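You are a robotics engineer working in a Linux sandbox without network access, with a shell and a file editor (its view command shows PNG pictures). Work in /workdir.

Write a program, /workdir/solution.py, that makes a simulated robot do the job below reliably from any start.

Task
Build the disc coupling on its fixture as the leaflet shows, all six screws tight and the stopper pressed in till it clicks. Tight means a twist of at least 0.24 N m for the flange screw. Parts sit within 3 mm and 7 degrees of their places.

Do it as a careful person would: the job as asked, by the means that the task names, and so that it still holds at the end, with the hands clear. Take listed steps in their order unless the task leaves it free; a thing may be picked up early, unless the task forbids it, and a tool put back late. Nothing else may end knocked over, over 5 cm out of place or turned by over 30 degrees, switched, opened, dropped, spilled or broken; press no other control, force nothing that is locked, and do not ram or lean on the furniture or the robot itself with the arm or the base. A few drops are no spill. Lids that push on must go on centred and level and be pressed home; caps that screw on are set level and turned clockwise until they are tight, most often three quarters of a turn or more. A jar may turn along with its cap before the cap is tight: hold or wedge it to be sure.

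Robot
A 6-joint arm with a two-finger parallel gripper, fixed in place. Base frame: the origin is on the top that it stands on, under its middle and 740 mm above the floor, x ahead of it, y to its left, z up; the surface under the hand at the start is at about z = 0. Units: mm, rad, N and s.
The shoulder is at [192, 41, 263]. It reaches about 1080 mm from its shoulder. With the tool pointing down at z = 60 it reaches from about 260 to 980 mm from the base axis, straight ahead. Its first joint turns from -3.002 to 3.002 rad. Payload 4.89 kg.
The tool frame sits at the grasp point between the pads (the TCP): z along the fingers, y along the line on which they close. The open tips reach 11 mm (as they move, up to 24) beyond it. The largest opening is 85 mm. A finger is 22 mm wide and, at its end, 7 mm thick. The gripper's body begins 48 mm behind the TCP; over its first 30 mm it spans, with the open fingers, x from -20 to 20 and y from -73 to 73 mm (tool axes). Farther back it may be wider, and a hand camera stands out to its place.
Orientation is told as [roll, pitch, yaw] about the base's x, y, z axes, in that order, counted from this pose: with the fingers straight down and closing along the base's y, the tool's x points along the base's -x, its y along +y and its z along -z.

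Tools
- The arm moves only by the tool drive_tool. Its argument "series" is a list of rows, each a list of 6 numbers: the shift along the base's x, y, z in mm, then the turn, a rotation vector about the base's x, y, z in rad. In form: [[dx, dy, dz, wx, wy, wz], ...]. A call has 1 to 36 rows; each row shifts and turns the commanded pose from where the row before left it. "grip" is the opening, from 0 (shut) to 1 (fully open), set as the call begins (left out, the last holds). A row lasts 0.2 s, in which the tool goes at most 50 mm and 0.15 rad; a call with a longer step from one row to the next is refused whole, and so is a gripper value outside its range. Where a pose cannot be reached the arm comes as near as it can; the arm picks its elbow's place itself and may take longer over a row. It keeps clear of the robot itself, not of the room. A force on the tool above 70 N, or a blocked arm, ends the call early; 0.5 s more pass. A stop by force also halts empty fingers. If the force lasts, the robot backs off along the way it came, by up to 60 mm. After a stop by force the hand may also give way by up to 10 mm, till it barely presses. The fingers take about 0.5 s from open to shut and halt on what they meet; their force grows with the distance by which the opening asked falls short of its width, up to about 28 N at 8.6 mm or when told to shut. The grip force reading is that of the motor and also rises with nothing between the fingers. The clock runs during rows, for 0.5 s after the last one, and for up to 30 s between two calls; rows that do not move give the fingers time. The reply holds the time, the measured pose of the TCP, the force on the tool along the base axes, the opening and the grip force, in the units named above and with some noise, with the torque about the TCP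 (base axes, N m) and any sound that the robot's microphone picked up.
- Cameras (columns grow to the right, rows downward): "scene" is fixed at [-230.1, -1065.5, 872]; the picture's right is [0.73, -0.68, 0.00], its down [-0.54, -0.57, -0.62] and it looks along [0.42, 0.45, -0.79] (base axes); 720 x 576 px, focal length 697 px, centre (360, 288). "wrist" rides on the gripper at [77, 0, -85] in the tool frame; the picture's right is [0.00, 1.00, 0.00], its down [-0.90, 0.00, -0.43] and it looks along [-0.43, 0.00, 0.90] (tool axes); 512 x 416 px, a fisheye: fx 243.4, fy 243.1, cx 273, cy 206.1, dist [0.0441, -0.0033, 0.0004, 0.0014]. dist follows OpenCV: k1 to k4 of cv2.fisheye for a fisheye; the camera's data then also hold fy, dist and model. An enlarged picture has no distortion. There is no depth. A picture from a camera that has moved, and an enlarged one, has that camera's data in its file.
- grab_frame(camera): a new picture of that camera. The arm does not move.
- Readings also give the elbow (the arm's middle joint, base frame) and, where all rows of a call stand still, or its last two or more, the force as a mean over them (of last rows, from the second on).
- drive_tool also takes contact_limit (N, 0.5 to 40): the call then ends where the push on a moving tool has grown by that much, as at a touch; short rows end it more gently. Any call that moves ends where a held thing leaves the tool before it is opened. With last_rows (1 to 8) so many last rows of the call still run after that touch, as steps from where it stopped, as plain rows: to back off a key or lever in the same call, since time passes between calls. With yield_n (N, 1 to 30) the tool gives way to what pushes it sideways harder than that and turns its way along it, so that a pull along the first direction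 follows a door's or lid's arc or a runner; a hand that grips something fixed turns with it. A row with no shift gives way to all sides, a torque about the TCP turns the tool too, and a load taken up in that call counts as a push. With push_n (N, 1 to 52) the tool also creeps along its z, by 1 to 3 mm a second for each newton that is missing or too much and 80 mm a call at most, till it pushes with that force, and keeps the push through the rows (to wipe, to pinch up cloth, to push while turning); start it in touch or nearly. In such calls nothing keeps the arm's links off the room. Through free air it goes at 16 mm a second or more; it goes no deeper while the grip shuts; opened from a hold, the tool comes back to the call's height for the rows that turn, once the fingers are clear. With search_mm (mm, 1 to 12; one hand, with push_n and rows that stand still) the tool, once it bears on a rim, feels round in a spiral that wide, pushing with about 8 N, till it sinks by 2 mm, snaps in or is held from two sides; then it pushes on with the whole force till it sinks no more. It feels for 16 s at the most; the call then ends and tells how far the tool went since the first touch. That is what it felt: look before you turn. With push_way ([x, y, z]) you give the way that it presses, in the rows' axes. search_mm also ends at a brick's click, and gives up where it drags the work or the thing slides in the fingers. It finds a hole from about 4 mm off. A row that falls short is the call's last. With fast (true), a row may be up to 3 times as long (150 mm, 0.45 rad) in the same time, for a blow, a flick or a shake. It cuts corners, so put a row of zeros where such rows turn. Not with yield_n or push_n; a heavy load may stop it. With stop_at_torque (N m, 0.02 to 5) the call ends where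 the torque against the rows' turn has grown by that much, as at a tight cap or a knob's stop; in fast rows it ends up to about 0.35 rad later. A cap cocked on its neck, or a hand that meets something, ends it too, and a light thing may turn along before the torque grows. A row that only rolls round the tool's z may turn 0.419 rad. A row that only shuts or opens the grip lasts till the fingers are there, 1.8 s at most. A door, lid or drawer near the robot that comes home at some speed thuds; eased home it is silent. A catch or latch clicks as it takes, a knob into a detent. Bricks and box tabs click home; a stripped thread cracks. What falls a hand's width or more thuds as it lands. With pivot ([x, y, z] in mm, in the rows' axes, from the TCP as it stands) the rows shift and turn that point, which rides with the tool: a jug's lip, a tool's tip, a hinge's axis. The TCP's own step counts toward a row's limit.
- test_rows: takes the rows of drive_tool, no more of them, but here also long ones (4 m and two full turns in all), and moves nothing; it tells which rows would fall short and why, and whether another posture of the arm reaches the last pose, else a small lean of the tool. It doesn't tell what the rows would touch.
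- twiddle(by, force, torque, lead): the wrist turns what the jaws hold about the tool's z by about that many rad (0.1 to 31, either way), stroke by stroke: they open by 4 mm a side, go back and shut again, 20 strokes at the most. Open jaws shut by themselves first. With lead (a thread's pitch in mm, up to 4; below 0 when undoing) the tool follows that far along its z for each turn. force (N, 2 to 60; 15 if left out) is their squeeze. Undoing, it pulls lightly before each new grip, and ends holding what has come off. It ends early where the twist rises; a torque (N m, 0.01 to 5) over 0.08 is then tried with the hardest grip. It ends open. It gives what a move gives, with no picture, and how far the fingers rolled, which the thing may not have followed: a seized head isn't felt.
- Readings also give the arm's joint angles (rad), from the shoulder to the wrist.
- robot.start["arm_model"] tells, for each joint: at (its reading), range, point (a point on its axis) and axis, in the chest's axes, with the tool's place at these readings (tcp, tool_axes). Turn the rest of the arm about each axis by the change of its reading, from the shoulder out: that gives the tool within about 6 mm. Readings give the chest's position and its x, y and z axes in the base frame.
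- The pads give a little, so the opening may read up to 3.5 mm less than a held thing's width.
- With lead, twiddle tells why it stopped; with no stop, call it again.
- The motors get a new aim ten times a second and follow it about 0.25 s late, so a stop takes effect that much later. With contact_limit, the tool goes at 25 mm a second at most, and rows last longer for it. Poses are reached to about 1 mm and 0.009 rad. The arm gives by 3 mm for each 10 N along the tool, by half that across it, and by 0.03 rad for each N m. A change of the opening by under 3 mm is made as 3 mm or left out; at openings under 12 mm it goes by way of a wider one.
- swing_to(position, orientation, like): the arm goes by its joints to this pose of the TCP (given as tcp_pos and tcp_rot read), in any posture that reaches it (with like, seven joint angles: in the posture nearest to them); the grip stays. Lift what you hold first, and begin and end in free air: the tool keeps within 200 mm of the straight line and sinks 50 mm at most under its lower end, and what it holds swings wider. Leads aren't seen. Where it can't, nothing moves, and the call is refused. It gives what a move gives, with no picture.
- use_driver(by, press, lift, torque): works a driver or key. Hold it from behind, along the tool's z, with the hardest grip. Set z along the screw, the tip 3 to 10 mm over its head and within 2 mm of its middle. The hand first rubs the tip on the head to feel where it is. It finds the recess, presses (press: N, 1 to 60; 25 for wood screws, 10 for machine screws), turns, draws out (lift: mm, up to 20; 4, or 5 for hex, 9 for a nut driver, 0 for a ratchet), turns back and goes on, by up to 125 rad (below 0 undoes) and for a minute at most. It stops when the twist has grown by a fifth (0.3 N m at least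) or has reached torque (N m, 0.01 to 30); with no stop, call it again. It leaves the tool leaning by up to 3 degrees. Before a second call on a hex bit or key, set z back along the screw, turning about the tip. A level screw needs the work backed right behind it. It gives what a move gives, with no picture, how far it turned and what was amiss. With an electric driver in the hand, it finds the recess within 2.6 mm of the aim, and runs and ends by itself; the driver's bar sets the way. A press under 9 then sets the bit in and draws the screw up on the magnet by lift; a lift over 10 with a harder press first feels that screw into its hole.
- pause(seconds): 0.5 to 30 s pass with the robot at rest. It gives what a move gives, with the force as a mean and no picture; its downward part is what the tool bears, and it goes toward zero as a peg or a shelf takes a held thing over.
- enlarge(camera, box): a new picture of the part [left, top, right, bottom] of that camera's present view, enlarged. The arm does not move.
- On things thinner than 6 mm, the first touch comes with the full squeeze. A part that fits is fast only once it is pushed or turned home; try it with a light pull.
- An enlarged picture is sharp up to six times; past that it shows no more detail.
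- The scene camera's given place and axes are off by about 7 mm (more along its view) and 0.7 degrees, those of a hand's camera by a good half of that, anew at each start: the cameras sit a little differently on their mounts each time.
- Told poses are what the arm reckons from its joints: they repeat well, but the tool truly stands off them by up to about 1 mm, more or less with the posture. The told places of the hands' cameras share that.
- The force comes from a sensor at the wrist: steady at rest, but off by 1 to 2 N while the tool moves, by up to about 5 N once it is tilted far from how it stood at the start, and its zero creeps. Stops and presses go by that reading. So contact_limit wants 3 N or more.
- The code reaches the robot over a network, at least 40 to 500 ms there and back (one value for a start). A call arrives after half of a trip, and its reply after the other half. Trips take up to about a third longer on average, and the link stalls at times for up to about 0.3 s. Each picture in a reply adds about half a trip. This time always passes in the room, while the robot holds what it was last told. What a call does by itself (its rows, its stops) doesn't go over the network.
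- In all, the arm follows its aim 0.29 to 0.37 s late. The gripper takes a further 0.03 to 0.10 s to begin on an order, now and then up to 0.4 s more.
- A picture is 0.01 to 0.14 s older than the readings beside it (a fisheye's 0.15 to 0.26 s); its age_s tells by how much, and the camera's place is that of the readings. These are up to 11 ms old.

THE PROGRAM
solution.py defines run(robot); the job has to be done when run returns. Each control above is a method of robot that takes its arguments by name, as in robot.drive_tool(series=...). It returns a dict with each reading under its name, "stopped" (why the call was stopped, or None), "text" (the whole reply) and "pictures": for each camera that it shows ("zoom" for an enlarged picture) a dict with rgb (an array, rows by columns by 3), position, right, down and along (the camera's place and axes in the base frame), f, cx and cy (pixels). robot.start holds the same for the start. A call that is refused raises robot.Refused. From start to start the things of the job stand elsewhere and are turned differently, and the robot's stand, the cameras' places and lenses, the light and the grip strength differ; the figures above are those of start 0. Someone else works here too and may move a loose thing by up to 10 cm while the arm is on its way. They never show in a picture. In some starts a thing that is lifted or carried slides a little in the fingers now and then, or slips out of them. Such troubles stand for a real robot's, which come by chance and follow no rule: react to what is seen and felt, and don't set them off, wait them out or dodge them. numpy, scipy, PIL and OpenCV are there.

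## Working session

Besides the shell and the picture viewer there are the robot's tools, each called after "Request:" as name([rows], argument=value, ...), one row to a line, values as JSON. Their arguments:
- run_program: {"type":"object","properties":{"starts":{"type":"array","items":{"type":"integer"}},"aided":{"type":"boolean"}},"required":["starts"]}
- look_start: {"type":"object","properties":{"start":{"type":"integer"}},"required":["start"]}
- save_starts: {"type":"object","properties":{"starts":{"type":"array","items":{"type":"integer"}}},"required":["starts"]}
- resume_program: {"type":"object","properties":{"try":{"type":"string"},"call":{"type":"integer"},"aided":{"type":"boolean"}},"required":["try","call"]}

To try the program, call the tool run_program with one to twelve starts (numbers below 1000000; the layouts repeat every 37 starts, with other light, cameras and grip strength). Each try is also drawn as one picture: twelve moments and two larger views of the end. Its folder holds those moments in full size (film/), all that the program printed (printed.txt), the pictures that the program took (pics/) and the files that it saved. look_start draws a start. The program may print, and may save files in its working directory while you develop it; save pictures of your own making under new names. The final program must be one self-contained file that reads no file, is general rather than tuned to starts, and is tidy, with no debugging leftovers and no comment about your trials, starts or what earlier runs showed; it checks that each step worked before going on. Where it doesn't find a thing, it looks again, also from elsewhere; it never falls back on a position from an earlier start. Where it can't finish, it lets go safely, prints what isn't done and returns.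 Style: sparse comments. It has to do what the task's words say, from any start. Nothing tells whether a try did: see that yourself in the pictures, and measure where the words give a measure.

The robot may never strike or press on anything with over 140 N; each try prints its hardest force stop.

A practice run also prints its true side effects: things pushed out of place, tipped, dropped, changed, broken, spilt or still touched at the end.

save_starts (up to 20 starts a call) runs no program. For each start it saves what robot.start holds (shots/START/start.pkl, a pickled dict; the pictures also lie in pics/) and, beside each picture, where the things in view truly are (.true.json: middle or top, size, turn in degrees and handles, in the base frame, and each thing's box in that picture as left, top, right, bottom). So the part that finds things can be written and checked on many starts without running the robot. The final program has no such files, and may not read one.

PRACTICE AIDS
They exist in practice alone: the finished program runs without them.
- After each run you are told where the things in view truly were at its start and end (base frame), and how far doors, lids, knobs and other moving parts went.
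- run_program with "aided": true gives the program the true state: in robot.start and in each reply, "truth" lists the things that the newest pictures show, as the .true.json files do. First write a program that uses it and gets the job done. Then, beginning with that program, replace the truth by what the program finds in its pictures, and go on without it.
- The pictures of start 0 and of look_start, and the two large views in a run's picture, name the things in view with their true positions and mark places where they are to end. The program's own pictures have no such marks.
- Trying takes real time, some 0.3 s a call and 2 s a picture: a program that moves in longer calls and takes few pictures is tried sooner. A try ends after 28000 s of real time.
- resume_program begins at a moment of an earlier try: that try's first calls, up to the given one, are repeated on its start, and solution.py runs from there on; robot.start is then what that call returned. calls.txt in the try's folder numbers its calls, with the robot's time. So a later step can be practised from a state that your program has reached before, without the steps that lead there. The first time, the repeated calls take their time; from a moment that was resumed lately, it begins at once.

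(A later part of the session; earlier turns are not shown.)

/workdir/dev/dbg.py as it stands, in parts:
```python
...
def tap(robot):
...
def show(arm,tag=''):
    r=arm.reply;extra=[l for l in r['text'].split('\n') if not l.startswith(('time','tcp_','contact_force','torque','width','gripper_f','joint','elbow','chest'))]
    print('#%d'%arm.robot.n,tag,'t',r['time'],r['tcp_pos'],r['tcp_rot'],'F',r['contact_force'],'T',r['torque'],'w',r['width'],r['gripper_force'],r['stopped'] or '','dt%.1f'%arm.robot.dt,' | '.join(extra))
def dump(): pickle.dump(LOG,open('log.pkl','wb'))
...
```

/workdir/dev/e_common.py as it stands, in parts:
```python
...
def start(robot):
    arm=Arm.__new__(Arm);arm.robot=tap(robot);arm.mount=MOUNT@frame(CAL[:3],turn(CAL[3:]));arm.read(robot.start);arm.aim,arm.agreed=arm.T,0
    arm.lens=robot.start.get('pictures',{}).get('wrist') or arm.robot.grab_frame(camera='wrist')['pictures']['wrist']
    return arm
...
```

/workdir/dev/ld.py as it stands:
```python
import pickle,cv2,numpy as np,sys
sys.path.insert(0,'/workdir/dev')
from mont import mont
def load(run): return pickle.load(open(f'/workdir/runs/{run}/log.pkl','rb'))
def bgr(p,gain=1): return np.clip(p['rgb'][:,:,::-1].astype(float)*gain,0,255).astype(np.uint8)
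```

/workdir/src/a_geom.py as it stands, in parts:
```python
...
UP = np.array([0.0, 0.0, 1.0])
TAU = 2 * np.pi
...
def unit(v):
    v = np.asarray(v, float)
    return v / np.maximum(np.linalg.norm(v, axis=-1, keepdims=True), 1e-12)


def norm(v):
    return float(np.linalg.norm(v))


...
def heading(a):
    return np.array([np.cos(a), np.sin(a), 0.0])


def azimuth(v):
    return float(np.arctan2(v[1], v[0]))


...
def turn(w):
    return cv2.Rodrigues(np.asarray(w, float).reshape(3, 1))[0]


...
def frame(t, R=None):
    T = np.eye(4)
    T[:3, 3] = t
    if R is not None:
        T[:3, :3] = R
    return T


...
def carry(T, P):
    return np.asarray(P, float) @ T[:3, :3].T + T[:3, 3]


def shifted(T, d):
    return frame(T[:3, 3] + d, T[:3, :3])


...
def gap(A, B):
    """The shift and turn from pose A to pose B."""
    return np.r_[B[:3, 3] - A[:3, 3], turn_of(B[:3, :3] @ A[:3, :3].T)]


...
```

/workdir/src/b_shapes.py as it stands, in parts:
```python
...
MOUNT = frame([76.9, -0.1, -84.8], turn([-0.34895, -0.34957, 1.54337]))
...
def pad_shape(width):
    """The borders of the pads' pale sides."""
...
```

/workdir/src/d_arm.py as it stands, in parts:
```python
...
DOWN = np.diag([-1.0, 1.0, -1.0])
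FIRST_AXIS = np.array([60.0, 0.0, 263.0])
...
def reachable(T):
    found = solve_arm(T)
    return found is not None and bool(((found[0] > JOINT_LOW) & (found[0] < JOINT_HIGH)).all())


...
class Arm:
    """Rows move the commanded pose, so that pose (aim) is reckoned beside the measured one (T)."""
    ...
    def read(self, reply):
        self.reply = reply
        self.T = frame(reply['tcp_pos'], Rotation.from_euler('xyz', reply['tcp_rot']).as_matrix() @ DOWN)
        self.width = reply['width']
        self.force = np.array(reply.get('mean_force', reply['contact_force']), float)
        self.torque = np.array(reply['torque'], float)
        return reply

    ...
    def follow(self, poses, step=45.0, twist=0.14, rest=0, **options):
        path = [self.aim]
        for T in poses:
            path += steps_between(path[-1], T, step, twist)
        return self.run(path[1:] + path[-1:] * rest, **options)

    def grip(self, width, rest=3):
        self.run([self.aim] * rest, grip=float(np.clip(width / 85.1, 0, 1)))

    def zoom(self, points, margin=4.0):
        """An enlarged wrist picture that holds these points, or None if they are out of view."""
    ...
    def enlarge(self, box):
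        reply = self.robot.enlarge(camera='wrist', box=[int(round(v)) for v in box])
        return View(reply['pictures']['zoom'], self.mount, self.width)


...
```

```bash
cd /workdir; cat dev/e_common.py dev/dbg.py dev/lib.py dev/exp.sh
```

```text
np.set_printoptions(precision=3,suppress=True,linewidth=170)
CAL=np.array([-1.0805,-0.1731,5.0831,0.0046,0,-0.0053])
FIX=flat(259.9,-650.14,0,np.pi)
def down(p,yaw=0.): return frame(p,turn(UP*yaw)@DOWN)
def err(arm,T): return np.r_[T[:3,3]-arm.T[:3,3],turn_of(T[:3,:3]@arm.T[:3,:3].T)]
def go(arm,T,h=150,**k):
    a=arm.aim.copy();b=T.copy();a[2,3]=max(h,a[2,3]);b[2,3]=max(h,b[2,3])
    arm.follow([a,b,T],rest=1,free=True,**k)
def look(arm,kind,T,reach=4,poses=None,loose=(3,3,.3,1e-4,1e-4,.2),blockers=(),shapes=None):
    shapes=shapes or model(kind)
    arm.robot.tag=kind
    v=arm.zoom(np.vstack([corners(s.shape,T@s.T) for s in shapes]),reach)
    if reach: s,T=search(v,shapes,poses or [T],reach,blockers,blur=4)[0]
    T,sc=refine([v],shapes,T,np.array(loose),blockers)
    print('look',kind,pp(T),'score %.2f'%sc)
    return T
def inhand(arm,kind,H,loose=(2,.3,.5,.01,.05,.02)):
    arm.robot.tag='in '+kind
    T=arm.T@H
    v=arm.zoom(corners(SHAPES[kind],T),4)
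    T,sc=refine([v],model(kind),T,np.array(loose),axes=arm.T[:3,:3],sigmas=(8,6,5,4,3,2,2,1.5,1.5))
    H2=inv(v.tool)@T
    print('inhand',kind,'moved',H2[:3,3]-H[:3,3],turn_of(H2[:3,:3]@H[:3,:3].T),'score %.2f'%sc)
    return H2
def start(robot):
    arm=Arm.__new__(Arm);arm.robot=tap(robot);arm.mount=MOUNT@frame(CAL[:3],turn(CAL[3:]));arm.read(robot.start);arm.aim,arm.agreed=arm.T,0
    arm.lens=robot.start.get('pictures',{}).get('wrist') or arm.robot.grab_frame(camera='wrist')['pictures']['wrist']
    return arm
def pick(arm,kind,T,yaw,w,tipz,open_,**k):
    h=tipz+tip_reach(w)
    go(arm,down(T[:3,3]+UP*(h+35),yaw),grip=min(open_/85.1,1))
    T=look(arm,kind,T,**k)
    G=down(T[:3,3]+UP*h,yaw if kind!='disc' else yaw+wrap(yaw_of(T)-yaw,TAU/6))
    arm.follow([shifted(G,UP*14)],rest=1)
    arm.follow([G],contact_limit=5);show(arm,'at')
    arm.grip(0);show(arm,'shut')
    H=inv(arm.T)@T
    arm.follow([shifted(G,UP*50)],rest=1);show(arm,'lifted')
    return inhand(arm,kind,H)
def put(arm,kind,H,T,above,open_):
    G=T@inv(H)
    go(arm,shifted(G,UP*above));show(arm,'over')
    arm.robot.tag='over '+kind;arm.zoom(corners(SHAPES[kind],T),8)
    arm.follow([shifted(G,-UP*1.5)],step=2,contact_limit=5);show(arm,'down');print('   left',err(arm,G))
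    arm.grip(open_);show(arm,'open')
    arm.follow([shifted(G,UP*45)],rest=1)
    return look(arm,kind,T,0,loose=(1,1,1,.02,.02,.05))

def lying(x,y,z,head,tilt=1.36): return flat(x,y,z,head)@frame([0,0,0],turn([0,tilt,0]))
def screw_grasp(T,lam,a=8.0,d=3.5):
    """tool leaning lam toward the head; flange a from the -x corner and d inside the end edge"""
    h=unit(T[:3,2]*[1,1,0]);z=-(np.cos(lam)*UP+np.sin(lam)*h);x=np.sin(lam)*UP-np.cos(lam)*h
    R=np.column_stack([x,np.cross(z,x),z]);c=carry(T,[0,0,0.75])
    return frame(c-R@np.array([a-11,0,tip_reach(18)-d]),R)
def pick_screw(arm,T,lam):
    G=screw_grasp(T,lam)
    go(arm,shifted(G,UP*30),grip=34/85.1)
    h=azimuth(T[:3,2])
    T=look(arm,'screw',T,4,poses=[lying(*T[:3,3],h+e) for e in np.arange(-.4,.41,.08)],loose=(3,3,.2,1e-4,1e-4,.2))
    G=screw_grasp(T,lam)
    arm.follow([shifted(G,UP*12),G],step=10,rest=1,contact_limit=5);show(arm,'at');print('  off',gap(G,arm.T))
    arm.grip(0);show(arm,'shut')
    H=inv(arm.T)@T
    arm.follow([shifted(G,UP*50)],rest=1,free=True);show(arm,'lifted')
    return inhand(arm,'screw',H,loose=(1,.3,.5,.05,.1,.05))
def upright(H,p,az):
    """tool pose that holds the screw upright with its origin at p, the hand leaning toward az"""
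    T=frame(p)@inv(H);return flat(*p,az-azimuth(-T[:3,2]))@inv(H)
def insert(arm,T,p,az,lam=39):
    H=pick_screw(arm,T,np.radians(lam))
    go(arm,upright(H,p+UP*34,az),170)
    H=inhand(arm,'screw',H,loose=(1,.3,.5,.05,.1,.05))
    arm.follow([upright(H,p+UP*31,az)],rest=1,free=True)
    arm.follow([upright(H,p+UP*13,az)],step=2,contact_limit=6);show(arm,'down');print('  screw',pp(arm.T@H),p)
    arm.grip(30)
    arm.follow([shifted(arm.aim,UP*25)],rest=1,free=True)
RACK=flat(361.67,-805.15);HOLD=flat(339.6,-940.05)
def key_grasp(T,lam,flip,depth=0.):
    R=T[:3,:3]@turn(UP*np.pi*flip)@np.diag([1.,-1,-1])@turn([0,lam,0])
    return frame(carry(T,UP*KEY_GRIP)-R[:,2]*depth,R)
def snap(arm,tag,P,m=6): arm.robot.tag=tag;return arm.zoom(np.atleast_2d(P),m)


import pickle, time
LOG = []
def tap(robot):
    class Tap:
        def __init__(s): s.start=robot.start; s.Refused=robot.Refused; s.last={k:v for k,v in robot.start.items() if k!='pictures'}; s.n=0; s.tag=''
        def __getattr__(s,name):
            def call(**k):
                t=time.time();r=getattr(robot,name)(**k);s.n+=1;s.dt=time.time()-t
                if 'tcp_pos' in r: s.last={a:v for a,v in r.items() if a!='pictures'}
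                for c,p in r.get('pictures',{}).items(): LOG.append((s.tag,dict(s.last,call=s.n,truth=r.get('truth')),p))
                return r
            return call
    return Tap()
def show(arm,tag=''):
    r=arm.reply;extra=[l for l in r['text'].split('\n') if not l.startswith(('time','tcp_','contact_force','torque','width','gripper_f','joint','elbow','chest'))]
    print('#%d'%arm.robot.n,tag,'t',r['time'],r['tcp_pos'],r['tcp_rot'],'F',r['contact_force'],'T',r['torque'],'w',r['width'],r['gripper_force'],r['stopped'] or '','dt%.1f'%arm.robot.dt,' | '.join(extra))
def dump(): pickle.dump(LOG,open('log.pkl','wb'))
def pp(T): return '%s yaw%.1f z%s'%(np.round(T[:3,3],2),np.degrees(yaw_of(T)),np.round(T[:3,2],3))
import sys,glob;sys.path.insert(0,'/workdir/dev')
from ld import *
exec(''.join(open(f).read() for f in sorted(glob.glob('/workdir/src/*.py'))))
np.set_printoptions(precision=3,suppress=True,linewidth=170)
CAL=np.array([-1.0805,-0.1731,5.0831,0.0046,0,-0.0053]);M0=MOUNT@frame(CAL[:3],turn(CAL[3:]))
def overlay(v,shapes,T,blockers=(),gain=1.0,scale=1,im=None,col=(0,0,255)):
    if im is None:
        im=np.clip(255*(v.rgb[...,::-1]/255.)**(1/gain),0,255).astype(np.uint8)
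        im=cv2.resize(im,None,fx=scale,fy=scale,interpolation=cv2.INTER_CUBIC)
    P,uv,n,w=traced(v,shapes,T,blockers)
    for u,k in zip(uv,w): cv2.circle(im,tuple(np.round(((u+.5)*scale-.5)*16).astype(int)),16,col if k>0.5 else (255,255,0),-1,cv2.LINE_AA,4)
    return im
def pp(T): return '%s yaw%.1f z%s'%(np.round(T[:3,3],2),np.degrees(yaw_of(T)),np.round(T[:3,2],3))
def tool(r): return frame(r['tcp_pos'],Rotation.from_euler('xyz',r['tcp_rot']).as_matrix()@DOWN)
#!/bin/bash
# experiment build: a..d + dbg + given file
cat src/a_geom.py src/b_shapes.py src/c_vision.py src/d_arm.py dev/dbg.py "$@" > solution.py
python3 -c "import ast;ast.parse(open('solution.py').read())" && echo ok
```

View /workdir/start0/pics/000_scene.png

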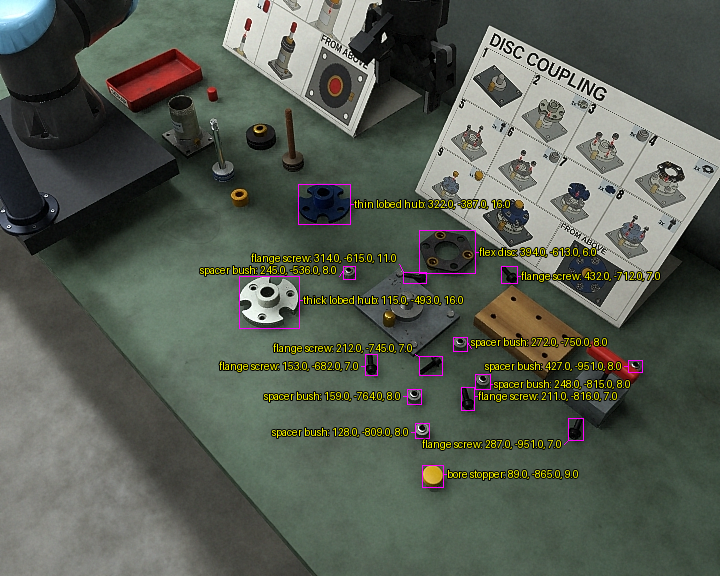

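```bash
cd /workdir; ls v | head -80; ls runs; cat dev/ld.py dev/mont.py dev/cal0.py; python3 - <<'E'
import json
d=json.load(open('shots/0/pics/000_scene.true.json'))
print(d.keys())
for t in d['things']: print(t)
E
```

```text
a.png
b.png
c.png
f.png
k.png
003_start0
004_start0
005_start0
006_start0
007_start0
008_start0
009_start0
010_start0
011_start0
012_start0
013_start0
014_start0
015_start0
016_start0
017_start0
import pickle,cv2,numpy as np,sys
sys.path.insert(0,'/workdir/dev')
from mont import mont
def load(run): return pickle.load(open(f'/workdir/runs/{run}/log.pkl','rb'))
def bgr(p,gain=1): return np.clip(p['rgb'][:,:,::-1].astype(float)*gain,0,255).astype(np.uint8)
import sys,cv2,numpy as np
def mont(files,cols,out,scale=1.0,label=True):
    ims=[cv2.imread(f) if isinstance(f,str) else f for f in files]
    h=max(i.shape[0] for i in ims);w=max(i.shape[1] for i in ims)
    rows=(len(ims)+cols-1)//cols
    M=np.zeros((rows*h,cols*w,3),np.uint8)
    for k,i in enumerate(ims):
        r,c=divmod(k,cols);M[r*h:r*h+i.shape[0],c*w:c*w+i.shape[1]]=i
        if label and isinstance(files[k],str): cv2.putText(M,files[k][-28:],(c*w+4,r*h+14),0,0.45,(0,255,255),1)
    if scale!=1: M=cv2.resize(M,None,fx=scale,fy=scale,interpolation=cv2.INTER_AREA if scale<1 else cv2.INTER_CUBIC)
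    cv2.imwrite(out,M)
if __name__=='__main__':
    mont(sys.argv[4:],int(sys.argv[2]),sys.argv[1],float(sys.argv[3]))
import sys;sys.path.insert(0,'dev')
from ld import *
from x0 import rot_of
from scipy.optimize import least_squares
from scipy.spatial.transform import Rotation as Rot
L=load('005_start0')
def cam(p,d=np.zeros(6)):
    R=np.stack([p['right'],p['down'],p['along']],1);u,_,v=np.linalg.svd(R);R=u@v
    return R@Rot.from_rotvec(d[3:]).as_matrix(),p['position']+R@d[:3]
def proj(p,P,d=np.zeros(6)):
    R,t=cam(p,d);q=(P-t)@R;return q[...,:2]/q[...,2:]*p['f']+[p['cx'],p['cy']]
def back(p,uv,z,d=np.zeros(6)):
    R,t=cam(p,d);r=np.c_[(uv-[p['cx'],p['cy']])/p['f'],np.ones(len(uv))]@R.T;return t+r*((z-t[2])/r[:,2:])
if __name__=='__main__':
    M=[]
    for t,r,p in L:
        R=rot_of(r);Rc,tc=cam(p) if t!='grip' else None
        M.append(np.r_[R.T@(tc-r['tcp_pos']),Rot.from_matrix(R.T@Rc).as_rotvec()])
    print('mount',np.mean(M,0),np.std(M,0))
    obs=[]
    for t,r,p in L:
        if t!='rack':continue
        im=p['rgb'].astype(float);g=im[...,0]
        wood=cv2.morphologyEx(((im[...,0]>1.25*im[...,1]*0.95)&(im[...,0]>1.6*im[...,2])).astype(np.uint8),cv2.MORPH_CLOSE,np.ones((35,35),np.uint8))
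        bg=cv2.medianBlur(p['rgb'][...,0].copy(),61).astype(float)
        m=((g<0.7*bg)&(cv2.erode(wood,np.ones((7,7)))>0)).astype(np.uint8)
        n,lab,st,ce=cv2.connectedComponentsWithStats(m)
        uv=np.array([ce[i] for i in range(1,n) if 80<st[i,4]<600])
        W=back(p,uv,25);print(r['tcp_rot'][2],len(uv),np.round(W.mean(0),1))
        obs.append((p,uv,W))
    P0=obs[0][2];print(P0)
    def res(x):
        P=np.c_[x[6:18].reshape(6,2),np.full(6,x[18])];o=[]
        for p,uv,W in obs:
            for a,w in zip(uv,W):
                k=np.argmin(np.linalg.norm(P0-w,axis=1));o+=list(proj(p,P[k],x[:6])-a)
        o.append((x[18]-25)*10)
        return np.array(o)
    s=least_squares(res,np.r_[np.zeros(6),P0[:,:2].ravel(),25]);print(s.x,np.std(s.fun))
    print(np.sqrt(np.diag(np.linalg.inv(s.jac.T@s.jac)))[:6]*np.std(s.fun))
dict_keys(['time_s', 'things'])
{'name': 'thick lobed hub', 'centre': [115.0, -493.0, 16.0], 'size': [92.0, 91.0, 32.0], 'yaw': -115.0, 'tilt': 0, 'foot_top_z': [0.0, 32.0], 'box': [239, 276, 299, 328]}
{'name': 'flex disc', 'centre': [394.0, -613.0, 6.0], 'size': [83.0, 92.0, 12.0], 'yaw': -89.0, 'tilt': 0, 'foot_top_z': [0.0, 12.0], 'box': [419, 230, 475, 273]}
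{'name': 'thin lobed hub', 'centre': [322.0, -387.0, 16.0], 'size': [92.0, 91.0, 32.0], 'yaw': 75.0, 'tilt': 0, 'foot_top_z': [0.0, 32.0], 'box': [298, 184, 350, 224]}
{'name': 'spacer bush', 'centre': [248.0, -815.0, 8.0], 'size': [19.0, 19.0, 16.0], 'yaw': -18.0, 'tilt': 0, 'foot_top_z': [0.0, 16.0], 'box': [475, 374, 490, 389]}
{'name': 'spacer bush', 'centre': [128.0, -809.0, 8.0], 'size': [19.0, 19.0, 16.0], 'yaw': -124.0, 'tilt': 0, 'foot_top_z': [0.0, 16.0], 'box': [415, 423, 429, 438]}
{'name': 'spacer bush', 'centre': [245.0, -536.0, 8.0], 'size': [19.0, 19.0, 16.0], 'yaw': -100.0, 'tilt': 0, 'foot_top_z': [0.0, 16.0], 'box': [343, 266, 355, 279]}
{'name': 'spacer bush', 'centre': [272.0, -750.0, 8.0], 'size': [19.0, 19.0, 16.0], 'yaw': -147.0, 'tilt': 0, 'foot_top_z': [0.0, 16.0], 'box': [453, 337, 467, 351]}
{'name': 'spacer bush', 'centre': [427.0, -951.0, 8.0], 'size': [19.0, 19.0, 16.0], 'yaw': -162.0, 'tilt': 0, 'foot_top_z': [0.0, 16.0], 'box': [628, 360, 642, 372]}
{'name': 'spacer bush', 'centre': [159.0, -764.0, 8.0], 'size': [19.0, 19.0, 16.0], 'yaw': 65.0, 'tilt': 0, 'foot_top_z': [0.0, 16.0], 'box': [407, 389, 421, 404]}
{'name': 'flange screw', 'centre': [432.0, -712.0, 7.0], 'size': [18.0, 18.0, 35.0], 'yaw': 110.0, 'tilt': 78, 'foot_top_z': [-7.0, 21.0], 'box': [501, 266, 517, 283]}
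{'name': 'flange screw', 'centre': [211.0, -816.0, 7.0], 'size': [18.0, 18.0, 35.0], 'yaw': -21.0, 'tilt': 78, 'foot_top_z': [-9.0, 23.0], 'box': [461, 387, 474, 410]}
{'name': 'flange screw', 'centre': [314.0, -615.0, 11.0], 'size': [18.0, 18.0, 35.0], 'yaw': -62.0, 'tilt': 105, 'foot_top_z': [-2.0, 25.0], 'box': [403, 272, 426, 283]}
{'name': 'flange screw', 'centre': [153.0, -682.0, 7.0], 'size': [18.0, 18.0, 35.0], 'yaw': 123.0, 'tilt': 78, 'foot_top_z': [-9.0, 23.0], 'box': [365, 354, 377, 375]}
{'name': 'flange screw', 'centre': [287.0, -951.0, 7.0], 'size': [18.0, 18.0, 35.0], 'yaw': -26.0, 'tilt': 78, 'foot_top_z': [-7.0, 21.0], 'box': [568, 418, 583, 440]}
{'name': 'flange screw', 'centre': [212.0, -745.0, 7.0], 'size': [18.0, 18.0, 35.0], 'yaw': -116.0, 'tilt': 78, 'foot_top_z': [-9.0, 23.0], 'box': [419, 356, 442, 375]}
{'name': 'bore stopper', 'centre': [89.0, -865.0, 9.0], 'size': [26.0, 26.0, 18.0], 'yaw': -16.0, 'tilt': 0, 'foot_top_z': [0.0, 18.0], 'box': [422, 465, 443, 487]}
```

```bash
cd /workdir; df -h . | tail -1; du -sh runs; ls runs/006_start0 runs/006_start0/pics | head -30; f=$(ls runs/006_start0/pics/*zoom*.json | head -1); cat $f; echo; cat start0/pics/000_wrist.json; cat > dev/t7.py <<'E'
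from lib import *
import json
for s in range(37):
    st=pickle.load(open(f'/workdir/shots/{s}/start.pkl','rb'))
    th=json.load(open(f'/workdir/shots/{s}/pics/000_scene.true.json'))['things']
    P=np.array([t['centre'] for t in th]);p=st['pictures']['scene']
    hit=p['position']-p['along']*p['position'][2]/p['along'][2]
    print(s,len(th),'tcp',st['tcp_pos'],st['tcp_rot'],'q1 %.2f'%st['joint angles'][0] if 'joint angles' in st else '','hit',hit[:2].round(),'mid',((P.max(0)+P.min(0))/2)[:2].round(),'az %.0f r %.0f'%(np.degrees(azimuth(P.mean(0)-FIRST_AXIS)),norm((P.mean(0)-FIRST_AXIS)[:2])))
print(st.keys())
E
cd dev; python3 t7.py
```

```text
/dev/vda        252G  1.8G   80G   3% /
324M	runs
runs/006_start0:
calls.txt
film
film.png
log.pkl
pics
printed.txt
solution.py

runs/006_start0/pics:
000_scene.json
000_scene.png
000_wrist.json
000_wrist.png
019_zoom.json
019_zoom.png
038_zoom.json
038_zoom.png
047_zoom.json
047_zoom.png
052_zoom.json
052_zoom.png
055_zoom.json
055_zoom.png
074_zoom.json
074_zoom.png
083_zoom.json
083_zoom.png
088_zoom.json
088_zoom.png
{"position": [72.6, -427.3, 158.3], "right": [0.8416, 0.5401, -0.004], "down": [0.4882, -0.7576, 0.4331], "along": [0.2309, -0.3664, -0.9013], "f": 597.6, "cx": 255.8, "cy": 225.0, "age_s": 0.228}
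{"position": [288.9, -525.2, 378.7], "right": [0.0007, 1.0, -0.0002], "down": [0.9025, -0.0005, 0.4308], "along": [0.4308, -0.0005, -0.9025], "f": 243.4, "cx": 273.0, "cy": 206.1, "fy": 243.1, "dist": [0.0441, -0.0033, 0.0004, 0.0014], "model": "fisheye", "age_s": 0.215}0 16 tcp [366.0, -524.8, 293.9] [0.0, 0.0, 0.0] q1 -1.26 hit [ 239. -566.] mid [ 260. -669.] az -75 r 744
1 16 tcp [261.8, -558.0, 284.3] [0.0, 0.0, 0.002] q1 -1.45 hit [ 245. -827.] mid [ 278. -676.] az -76 r 733
2 16 tcp [361.8, -277.4, 299.2] [0.003, 0.0, 0.002] q1 -1.08 hit [ 133. -574.] mid [ 224. -646.] az -78 r 717
3 16 tcp [584.8, -91.4, 296.0] [0.0, 0.0, 0.0] q1 -0.43 hit [ 529. -233.] mid [ 632. -326.] az -26 r 652
4 16 tcp [-359.0, -687.6, 442.3] [0.0, 0.0, 0.0] q1 -2.29 hit [ 137. -737.] mid [ 194. -650.] az -80 r 667
5 16 tcp [243.8, -459.6, 266.8] [0.0, 0.0, -0.002] q1 -1.46 hit [ 194. -506.] mid [ 246. -578.] az -71 r 628
6 16 tcp [356.8, -537.1, 346.7] [0.0, 0.0, 0.0] q1 -1.29 hit [ 225. -453.] mid [ 216. -562.] az -75 r 626
7 16 tcp [188.2, -592.8, 327.7] [0.002, 0.0, -0.002] q1 -1.58 hit [ 582. -491.] mid [ 689. -418.] az -33 r 776
8 16 tcp [324.9, -353.6, 348.7] [-0.002, 0.002, 0.002] q1 -1.24 hit [ 252. -527.] mid [ 192. -664.] az -80 r 714
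9 16 tcp [57.7, -598.8, 344.2] [0.001, 0.0, 0.0] q1 -1.80 hit [ 204. -793.] mid [ 236. -614.] az -74 r 687
10 16 tcp [414.3, -280.8, 272.4] [0.0, 0.0, 0.0] q1 -0.97 hit [ 570. -284.] mid [ 680. -276.] az -27 r 666
11 16 tcp [106.7, -604.3, 252.7] [0.0, 0.0, 0.0] q1 -1.72 hit [ 165. -797.] mid [ 182. -666.] az -81 r 688
12 16 tcp [-119.0, -766.4, 302.2] [0.0, 0.0, 0.002] q1 -1.97 hit [ 194. -826.] mid [ 213. -694.] az -79 r 714
13 16 tcp [313.7, -516.4, 359.8] [0.0, 0.0, 0.0] q1 -1.35 hit [ 254. -708.] mid [ 270. -612.] az -74 r 647
14 16 tcp [273.7, -490.1, 254.2] [0.0, 0.0, 0.0] q1 -1.41 hit [ 187. -485.] mid [ 172. -600.] az -79 r 635
15 16 tcp [472.3, -181.7, 346.0] [-0.002, 0.0, 0.002] q1 -0.72 hit [ 295. -755.] mid [ 262. -674.] az -72 r 724
16 16 tcp [541.1, 8.8, 292.8] [0.0, 0.0, 0.002] q1 -0.27 hit [ 425. -129.] mid [ 572. -164.] az -20 r 539
17 16 tcp [-76.3, -772.2, 275.8] [-0.002, 0.0, 0.003] q1 -1.92 hit [ 284. -569.] mid [ 260. -602.] az -77 r 696
18 16 tcp [370.7, -220.9, 260.1] [0.0, 0.002, 0.002] q1 -0.98 hit [ 288. -458.] mid [ 258. -639.] az -74 r 715
19 16 tcp [445.1, -354.2, 309.3] [0.0, 0.0, 0.0] q1 -1.00 hit [ 681. -298.] mid [ 680. -322.] az -27 r 687
20 16 tcp [-261.6, -730.5, 441.9] [0.0, 0.0, 0.0] q1 -2.15 hit [ 207. -780.] mid [ 213. -708.] az -77 r 741
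21 16 tcp [203.9, -415.8, 278.9] [0.002, 0.0, 0.0] q1 -1.55 hit [ 549. -302.] mid [ 658. -274.] az -29 r 684
22 16 tcp [90.1, -480.5, 332.5] [-0.002, 0.0, 0.0] q1 -1.79 hit [ 172. -558.] mid [ 212. -628.] az -79 r 682
23 16 tcp [314.7, -500.3, 344.7] [0.0, 0.0, 0.0] q1 -1.34 hit [ 244. -703.] mid [ 242. -617.] az -74 r 615
24 16 tcp [-336.9, -698.6, 443.0] [0.0, 0.002, -0.002] q1 -2.25 hit [ 210. -592.] mid [ 232. -624.] az -76 r 696
25 16 tcp [414.6, -323.8, 258.5] [0.0, 0.002, 0.0] q1 -1.02 hit [ 467. -289.] mid [ 552. -270.] az -29 r 615
26 16 tcp [474.3, -245.8, 266.2] [0.0, 0.0, 0.0] q1 -0.82 hit [ 455. -251.] mid [ 579. -242.] az -28 r 592
27 16 tcp [41.9, -526.6, 274.9] [-0.002, 0.0, 0.0] q1 -1.86 hit [ 190. -670.] mid [ 242. -715.] az -77 r 734
28 16 tcp [528.8, -188.2, 347.2] [0.0, 0.0, 0.0] q1 -0.65 hit [ 537. -281.] mid [ 644. -352.] az -31 r 709
29 16 tcp [174.9, 481.7, 312.8] [-0.002, 0.0, 0.0] q1 1.06 hit [372. 656.] mid [278. 634.] az 70 r 700
30 16 tcp [582.7, 33.9, 308.7] [0.0, 0.0, 0.0] q1 -0.19 hit [ 649. -437.] mid [ 637. -380.] az -32 r 702
31 16 tcp [293.4, -395.5, 264.0] [-0.002, 0.0, 0.002] q1 -1.33 hit [ 229. -669.] mid [ 230. -530.] az -74 r 580
32 16 tcp [375.8, -239.7, 262.7] [0.0, 0.0, 0.0] q1 -0.99 hit [ 202. -495.] mid [ 210. -620.] az -80 r 644
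33 16 tcp [248.0, -394.1, 287.9] [0.0, -0.002, 0.0] q1 -1.44 hit [ 187. -474.] mid [ 200. -538.] az -74 r 593
34 16 tcp [143.9, -613.5, 302.6] [0.002, 0.0, -0.002] q1 -1.65 hit [ 442. -285.] mid [ 556. -258.] az -32 r 583
35 16 tcp [-18.2, -560.0, 268.8] [0.0, 0.0, 0.002] q1 -1.95 hit [ 140. -680.] mid [ 254. -631.] az -76 r 703
36 16 tcp [311.7, -366.5, 293.7] [0.002, 0.002, 0.0] q1 -1.27 hit [ 245. -615.] mid [ 244. -610.] az -72 r 633
dict_keys(['stopped', 'text', 'time', 'tcp_pos', 'tcp_rot', 'contact_force', 'torque', 'width', 'gripper_force', 'joint angles', 'elbow', 'chest position', 'chest axes', 'pictures', 'arm_model'])
```

View /workdir/start0/pics/000_wrist.png

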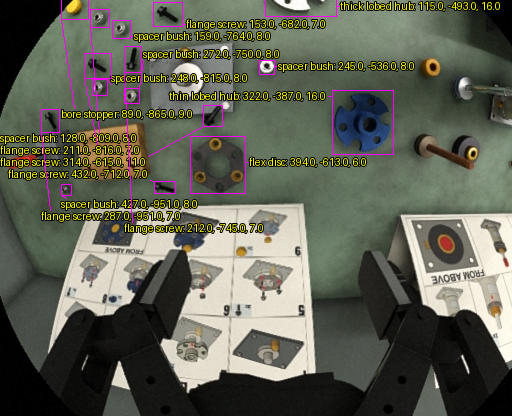

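```bash
cd /workdir; sed -i "s/reply.get('mean_force'/reply.get('mean force'/" src/d_arm.py; cat > dev/e10.py <<'E'

def viewpoint(p,h=440.):
    p=np.array([p[0],p[1],0.]);d=p-FIRST_AXIS*[1,1,0];out=unit(d);p=p+out*max(0,400-norm(d))
    for pull in np.arange(0,500,15):
        R=turn(np.cross(out,UP)*np.arctan(pull/h))@turn(UP*azimuth(out))@DOWN
        T=frame(p-out*pull+UP*h-R@MOUNT[:3,3],R)
        if reachable(T) and reachable(shifted(T,out*15)): return T
def tiles(arm):
    for v in (78,178):
        for u in (143,273,403): arm.enlarge([u-78,v-78,u+78,v+78])
def run(robot):
    t0=time.time()
    arm=Arm(robot);arm.robot=tap(robot)
    P=np.array([t['centre'] for t in robot.start['truth']]) if isinstance(robot.start['truth'],list) else None
    if P is None: print(robot.start['truth']);P=np.array([t['centre'] for t in robot.start['truth']['things']])
    mid=(P.max(0)+P.min(0))/2
    p=robot.start['pictures']['scene'];hit=p['position']-np.array(p['along'])*p['position'][2]/p['along'][2]
    a=arm.aim.copy();a[2,3]=max(a[2,3],355);arm.follow([a],rest=1)
    out=unit((mid-FIRST_AXIS)*[1,1,0]);az=azimuth(out)
    for k,q in enumerate([hit-out*50]+[mid-out*50+230*heading(az+j*TAU/6) for j in range(6)]):
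        ok=arm.follow([viewpoint(q)],rest=2,free=True);show(arm,'view %d %s'%(k,ok))
        arm.robot.tag='over %d'%k;arm.robot.grab_frame(camera='wrist')
        arm.robot.tag='tile %d'%k;tiles(arm)
        if k==0:
            for w in (21,50,85.1):
                arm.grip(w,5);arm.robot.tag='pad';arm.zoom(carry(arm.T,pad_shape(arm.width).edges[:,:3]),4)
    arm.robot.tag='scene';arm.robot.grab_frame(camera='scene')
    dump()
    if az<-1:
      for z in (30,180,350):
        for r in (450,550,650,750,850):
            poses=[frame(FIRST_AXIS*[1,1,0]+heading(a)*r+UP*z,turn(UP*a)@DOWN) for a in np.arange(-1.3,-2.31,-0.05)]
            rows=[];last=arm.aim
            for T in poses: rows.append([float(v) for v in gap(last,T).round(3)]);last=T
            try: print(z,r,robot.test_rows(series=rows)['text'][:700])
            except Exception as e: print('ERR',e)
    print('real',time.time()-t0)
E
dev/exp.sh dev/e10.py
```

```text
ok
```

Request:
run_program(starts=[4,7,12,13,15,16,20,23,27,28,29,30], aided=true)

```text
start 4: the program ran to its end; ended at 35 s after 79 calls; force stops 0; side effects: none; picture: runs/018_start4/film.png
truly, at the start (base frame, mm): thick lobed hub middle [174.0, -445.0, 16.0], turned -86.0 degrees; flex disc middle [299.0, -545.0, 6.0], turned -157.0 degrees; thin lobed hub middle [379.0, -396.0, 16.0], turned 100.0 degrees; spacer bush middle [43.0, -905.0, 8.0], turned -114.0 degrees; spacer bush middle [78.0, -717.0, 8.0], turned 139.0 degrees; spacer bush middle [102.0, -595.0, 8.0], turned -40.0 degrees; spacer bush middle [8.0, -700.0, 8.0], turned -41.0 degrees; spacer bush middle [93.0, -865.0, 8.0], turned -180.0 degrees; spacer bush middle [155.0, -738.0, 8.0], turned 173.0 degrees; flange screw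 middle [36.0, -624.0, 7.0], turned -51.0 degrees; flange screw middle [307.0, -650.0, 7.0], turned -51.0 degrees; flange screw middle [164.0, -553.0, 7.0], turned 38.0 degrees; flange screw middle [286.0, -426.0, 7.0], turned -36.0 degrees; flange screw middle [180.0, -795.0, 7.0], turned -75.0 degrees; flange screw middle [285.0, -703.0, 7.0], turned -5.0 degrees; bore stopper middle [203.0, -861.0, 9.0], turned -116.0 degrees
truly, at the end (base frame, mm): thick lobed hub middle [174.0, -445.0, 16.0], turned -86.0 degrees; flex disc middle [299.0, -545.0, 6.0], turned -157.0 degrees; thin lobed hub middle [379.0, -396.0, 16.0], turned 100.0 degrees; spacer bush middle [43.0, -905.0, 8.0], turned -114.0 degrees; spacer bush middle [78.0, -717.0, 8.0], turned 139.0 degrees; spacer bush middle [102.0, -595.0, 8.0], turned -40.0 degrees; spacer bush middle [8.0, -700.0, 8.0], turned -41.0 degrees; spacer bush middle [93.0, -865.0, 8.0], turned -180.0 degrees; spacer bush middle [155.0, -738.0, 8.0], turned 173.0 degrees; flange screw middle [36.0, -624.0, 7.0], turned -51.0 degrees; flange screw middle [307.0, -650.0, 7.0], turned -51.0 degrees; flange screw middle [164.0, -553.0, 7.0], turned 38.0 degrees; flange screw middle [286.0, -426.0, 7.0], turned -36.0 degrees; flange screw middle [180.0, -795.0, 7.0], turned -75.0 degrees; flange screw middle [285.0, -703.0, 7.0], turned -5.0 degrees; bore stopper middle [203.0, -861.0, 9.0], turned -116.0 degrees
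ould meet the robot's body; short by 643.0 mm and 1.274 rad; no clear posture reaches the last pose from here; it does with the tool turned by [0.017, -0.262, 0.0] rad about the base axes)
180 550 would fall short: row 1, 2, 3, 4, 5, 6, 7, 8, 9, 10, 11, 12, 13, 14, 15, 16, 17, 18, 19, 20, 21 (row 1: the arm would meet the robot's body; short by 634.0 mm and 1.274 rad; no clear posture reaches the last pose from here; it does with the tool turned by [-0.349, -0.384, 0.0] rad about the base axes)
180 650 would fall short: row 1, 2, 3, 4, 5, 6, 7, 8, 9, 10, 11, 12, 13, 14, 15, 16, 17, 18, 19, 20, 21 (row 1: the arm would meet the robot's body; short by 641.0 mm and 1.274 rad; no clear posture reaches the last pose from here)
180 750 would fall short: row 1, 2, 3, 4, 5, 6, 7, 8, 9, 10, 11, 12, 13, 14, 15, 16, 17, 18, 19, 20, 21 (row 1: the arm would meet the robot's body; short by 664.0 mm and 1.274 rad; no clear posture reaches the last pose from here; it does with the tool turned by [0.192, -0.175, 0.0] rad about the base axes)
180 850 would fall short: row 1, 2, 3, 4, 5, 6, 7, 8, 9, 10, 11, 12, 13, 14, 15, 16, 17, 18, 19, 20, 21 (row 1: the arm would meet the robot's body; short by 700.0 mm and 1.274 rad; another posture of the arm reaches the last pose)
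350 450 would fall short: row 1, 2, 3, 4, 5, 6, 7, 8, 9, 10, 11, 12, 13, 14, 15, 16, 17, 18, 19, 20, 21 (row 1: the arm would meet the robot's body; short by 595.0 mm and 1.274 rad; no clear posture reaches the last pose from here; it does with the tool turned by [0.017, -0.262, 0.0] rad about the base axes)
350 550 would fall short: row 1, 2, 3, 4, 5, 6, 7, 8, 9, 10, 11, 12, 13, 14, 15, 16, 17, 18, 19, 20, 21 (row 1: the arm would meet the robot's body; short by 586.0 mm and 1.274 rad; another posture of the arm reaches the last pose)
350 650 would fall short: row 1, 2, 3, 4, 5, 6, 7, 8, 9, 10, 11, 12, 13, 14, 15, 16, 17, 18, 19, 20, 21 (row 1: the arm would meet the robot's body; short by 593.0 mm and 1.274 rad; another posture of the arm reaches the last pose)
350 750 would fall short: row 1, 2, 3, 4, 5, 6, 7, 8, 9, 10, 11, 12, 13, 14, 15, 16, 17, 18, 19, 20, 21 (row 1: the arm would meet the robot's body; short by 617.0 mm and 1.274 rad; no clear posture reaches the last pose from here)
350 850 would fall short: row 1, 2, 3, 4, 5, 6, 7, 8, 9, 10, 11, 12 (row 1: the arm would meet the robot's body; short by 656.0 mm and 1.274 rad; another posture of the arm reaches the last pose)
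real 105.41463947296143

start 7: the program ran to its end; ended at 42 s after 64 calls; force stops 0; side effects: none; picture: runs/018_start7/film.png
truly, at the start (base frame, mm): thick lobed hub middle [416.0, -292.0, 16.0], turned -152.0 degrees; flex disc middle [760.0, -267.0, 6.0], turned -50.0 degrees; thin lobed hub middle [608.0, -114.0, 16.0], turned 148.0 degrees; spacer bush middle [754.0, -529.0, 8.0], turned -10.0 degrees; spacer bush middle [806.0, -555.0, 8.0], turned 111.0 degrees; spacer bush middle [595.0, -345.0, 8.0], turned -47.0 degrees; spacer bush middle [655.0, -458.0, 8.0], turned 103.0 degrees; spacer bush middle [802.0, -722.0, 8.0], turned 93.0 degrees; spacer bush middle [703.0, -716.0, 8.0], turned 38.0 degrees; flange screw middle [822.0, -334.0, 7.0], turned -36.0 degrees; flange screw middle [779.0, -400.0, 7.0], turned -32.0 degrees; flange screw middle [962.0, -401.0, 7.0], turned -36.0 degrees; flange screw middle [572.0, -265.0, 7.0], turned 21.0 degrees; flange screw middle [546.0, -467.0, 7.0], turned -69.0 degrees; flange screw middle [910.0, -355.0, 7.0], turned 60.0 degrees; bore stopper middle [637.0, -619.0, 9.0], turned -164.0 degrees
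truly, at the end (base frame, mm): thick lobed hub middle [416.0, -292.0, 16.0], turned -152.0 degrees; flex disc middle [760.0, -267.0, 6.0], turned -50.0 degrees; thin lobed hub middle [608.0, -114.0, 16.0], turned 148.0 degrees; spacer bush middle [754.0, -529.0, 8.0], turned -10.0 degrees; spacer bush middle [806.0, -555.0, 8.0], turned 111.0 degrees; spacer bush middle [595.0, -345.0, 8.0], turned -47.0 degrees; spacer bush middle [655.0, -458.0, 8.0], turned 103.0 degrees; spacer bush middle [802.0, -722.0, 8.0], turned 93.0 degrees; spacer bush middle [703.0, -716.0, 8.0], turned 38.0 degrees; flange screw middle [822.0, -334.0, 7.0], turned -36.0 degrees; flange screw middle [779.0, -400.0, 7.0], turned -32.0 degrees; flange screw middle [962.0, -401.0, 7.0], turned -36.0 degrees; flange screw middle [572.0, -265.0, 7.0], turned 21.0 degrees; flange screw middle [546.0, -467.0, 7.0], turned -69.0 degrees; flange screw middle [910.0, -355.0, 7.0], turned 60.0 degrees; bore stopper middle [637.0, -619.0, 9.0], turned -164.0 degrees
#2 view 0 True t 4.4 [595.8, -516.2, 355.2] [0.0, 0.0, -0.771] F [-0.5, 0.0, -0.3] T [0.0, -0.07, -0.01] w 85.3 0.1  dt1.7 mean force: [0.42, 0.21, 0.1]
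#16 view 1 True t 16.2 [808.9, -497.2, 381.5] [0.002, -0.295, -0.588] F [-0.7, 0.6, 0.3] T [-0.08, -0.08, -0.02] w 84.8 0.0  dt1.2 mean force: [0.0, 0.61, 0.88]
#24 view 2 True t 20.8 [878.9, -297.3, 366.7] [0.002, -0.136, -0.344] F [0.5, 0.6, 0.3] T [-0.08, 0.07, -0.02] w 84.8 0.0  dt1.0 mean force: [0.25, 1.11, 0.25]
#32 view 3 True t 25.3 [735.5, -180.9, 354.9] [-0.002, 0.0, -0.258] F [0.7, 0.0, 0.2] T [-0.01, 0.11, -0.02] w 84.8 0.0  dt1.1 mean force: [0.23, 0.48, -0.33]
#40 view 4 True t 30.0 [519.8, -305.5, 355.3] [-0.004, 0.004, -0.586] F [0.3, 0.1, -0.3] T [-0.01, 0.04, 0.0] w 84.8 0.0  dt1.0 mean force: [-0.27, -0.26, -0.17]
#48 view 5 True t 34.7 [488.4, -553.4, 355.5] [0.002, -0.003, -0.913] F [0.0, 0.5, -0.1] T [-0.07, 0.01, -0.01] w 84.8 0.1  dt1.2 mean force: [0.27, -0.13, 0.24]
#56 view 6 True t 39.1 [651.9, -639.8, 366.1] [0.002, -0.136, -0.827] F [-0.1, -0.1, 0.5] T [0.03, 0.0, -0.02] w 84.8 0.2  dt1.3 mean force: [0.49, 0.24, 1.0]
real 78.52675795555115

start 12: the program ran to its end; ended at 54 s after 79 calls; force stops 0; side effects: none; picture: runs/018_start12/film.png
truly, at the start (base frame, mm): thick lobed hub middle [162.0, -417.0, 16.0], turned -2.0 degrees; flex disc middle [345.0, -625.0, 6.0], turned -90.0 degrees; thin lobed hub middle [344.0, -464.0, 16.0], turned 158.0 degrees; spacer bush middle [107.0, -970.0, 8.0], turned -26.0 degrees; spacer bush middle [128.0, -827.0, 8.0], turned 138.0 degrees; spacer bush middle [134.0, -503.0, 8.0], turned -27.0 degrees; spacer bush middle [141.0, -596.0, 8.0], turned -59.0 degrees; spacer bush middle [173.0, -909.0, 8.0], turned -146.0 degrees; spacer bush middle [165.0, -732.0, 8.0], turned 0.0 degrees; flange screw middle [398.0, -858.0, 7.0], turned 32.0 degrees; flange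 screw middle [263.0, -684.0, 12.0], turned -59.0 degrees; flange screw middle [207.0, -801.0, 7.0], turned -52.0 degrees; flange screw middle [143.0, -689.0, 7.0], turned 3.0 degrees; flange screw middle [94.0, -674.0, 7.0], turned 58.0 degrees; flange screw middle [382.0, -697.0, 7.0], turned 66.0 degrees; bore stopper middle [28.0, -750.0, 9.0], turned -98.0 degrees
truly, at the end (base frame, mm): thick lobed hub middle [162.0, -417.0, 16.0], turned -2.0 degrees; flex disc middle [345.0, -625.0, 6.0], turned -90.0 degrees; thin lobed hub middle [344.0, -464.0, 16.0], turned 158.0 degrees; spacer bush middle [107.0, -970.0, 8.0], turned -26.0 degrees; spacer bush middle [128.0, -827.0, 8.0], turned 138.0 degrees; spacer bush middle [134.0, -503.0, 8.0], turned -27.0 degrees; spacer bush middle [141.0, -596.0, 8.0], turned -59.0 degrees; spacer bush middle [173.0, -909.0, 8.0], turned -146.0 degrees; spacer bush middle [165.0, -732.0, 8.0], turned 0.0 degrees; flange screw middle [398.0, -858.0, 7.0], turned 32.0 degrees; flange screw middle [263.0, -684.0, 12.0], turned -59.0 degrees; flange screw middle [207.0, -801.0, 7.0], turned -52.0 degrees; flange screw middle [143.0, -689.0, 7.0], turned 3.0 degrees; flange screw middle [94.0, -674.0, 7.0], turned 58.0 degrees; flange screw middle [382.0, -697.0, 7.0], turned 66.0 degrees; bore stopper middle [28.0, -750.0, 9.0], turned -98.0 degrees
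 11.0 mm and 0.017 rad; no clear posture reaches the last pose from here; it does with the tool turned by [-0.349, -0.384, 0.0] rad about the base axes)
30 650 would fall short: row 13, 14, 15, 16, 17, 18, 19, 20, 21 (row 13: the arm would meet the robot's body; short by 23.0 mm and 0.035 rad; no clear posture reaches the last pose from here; it does with the tool turned by [0.524, 0.035, 0.0] rad about the base axes)
30 750 every row is in reach
30 850 every row is in reach
180 450 would fall short: row 10, 11, 12, 13, 14, 15, 16, 17, 18, 19, 20, 21 (row 10: the arm would meet the robot's body; short by 25.0 mm and 0.052 rad; no clear posture reaches the last pose from here; it does with the tool turned by [0.017, -0.262, 0.0] rad about the base axes)
180 550 would fall short: row 9, 10, 11, 12, 13, 14, 15, 16, 17, 18, 19, 20, 21 (row 9: the arm would meet the robot's body; short by 17.0 mm and 0.035 rad; no clear posture reaches the last pose from here; it does with the tool turned by [-0.349, -0.384, 0.0] rad about the base axes)
180 650 would fall short: row 10, 11, 12, 13, 14, 15, 16, 17, 18, 19, 20, 21 (row 10: the arm would meet the robot's body; short by 11.0 mm and 0.017 rad; no clear posture reaches the last pose from here)
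180 750 would fall short: row 13, 14, 15, 16, 17, 18, 19, 20, 21 (row 13: the arm would meet the robot's body; short by 33.0 mm and 0.052 rad; no clear posture reaches the last pose from here; it does with the tool turned by [0.192, -0.175, 0.0] rad about the base axes)
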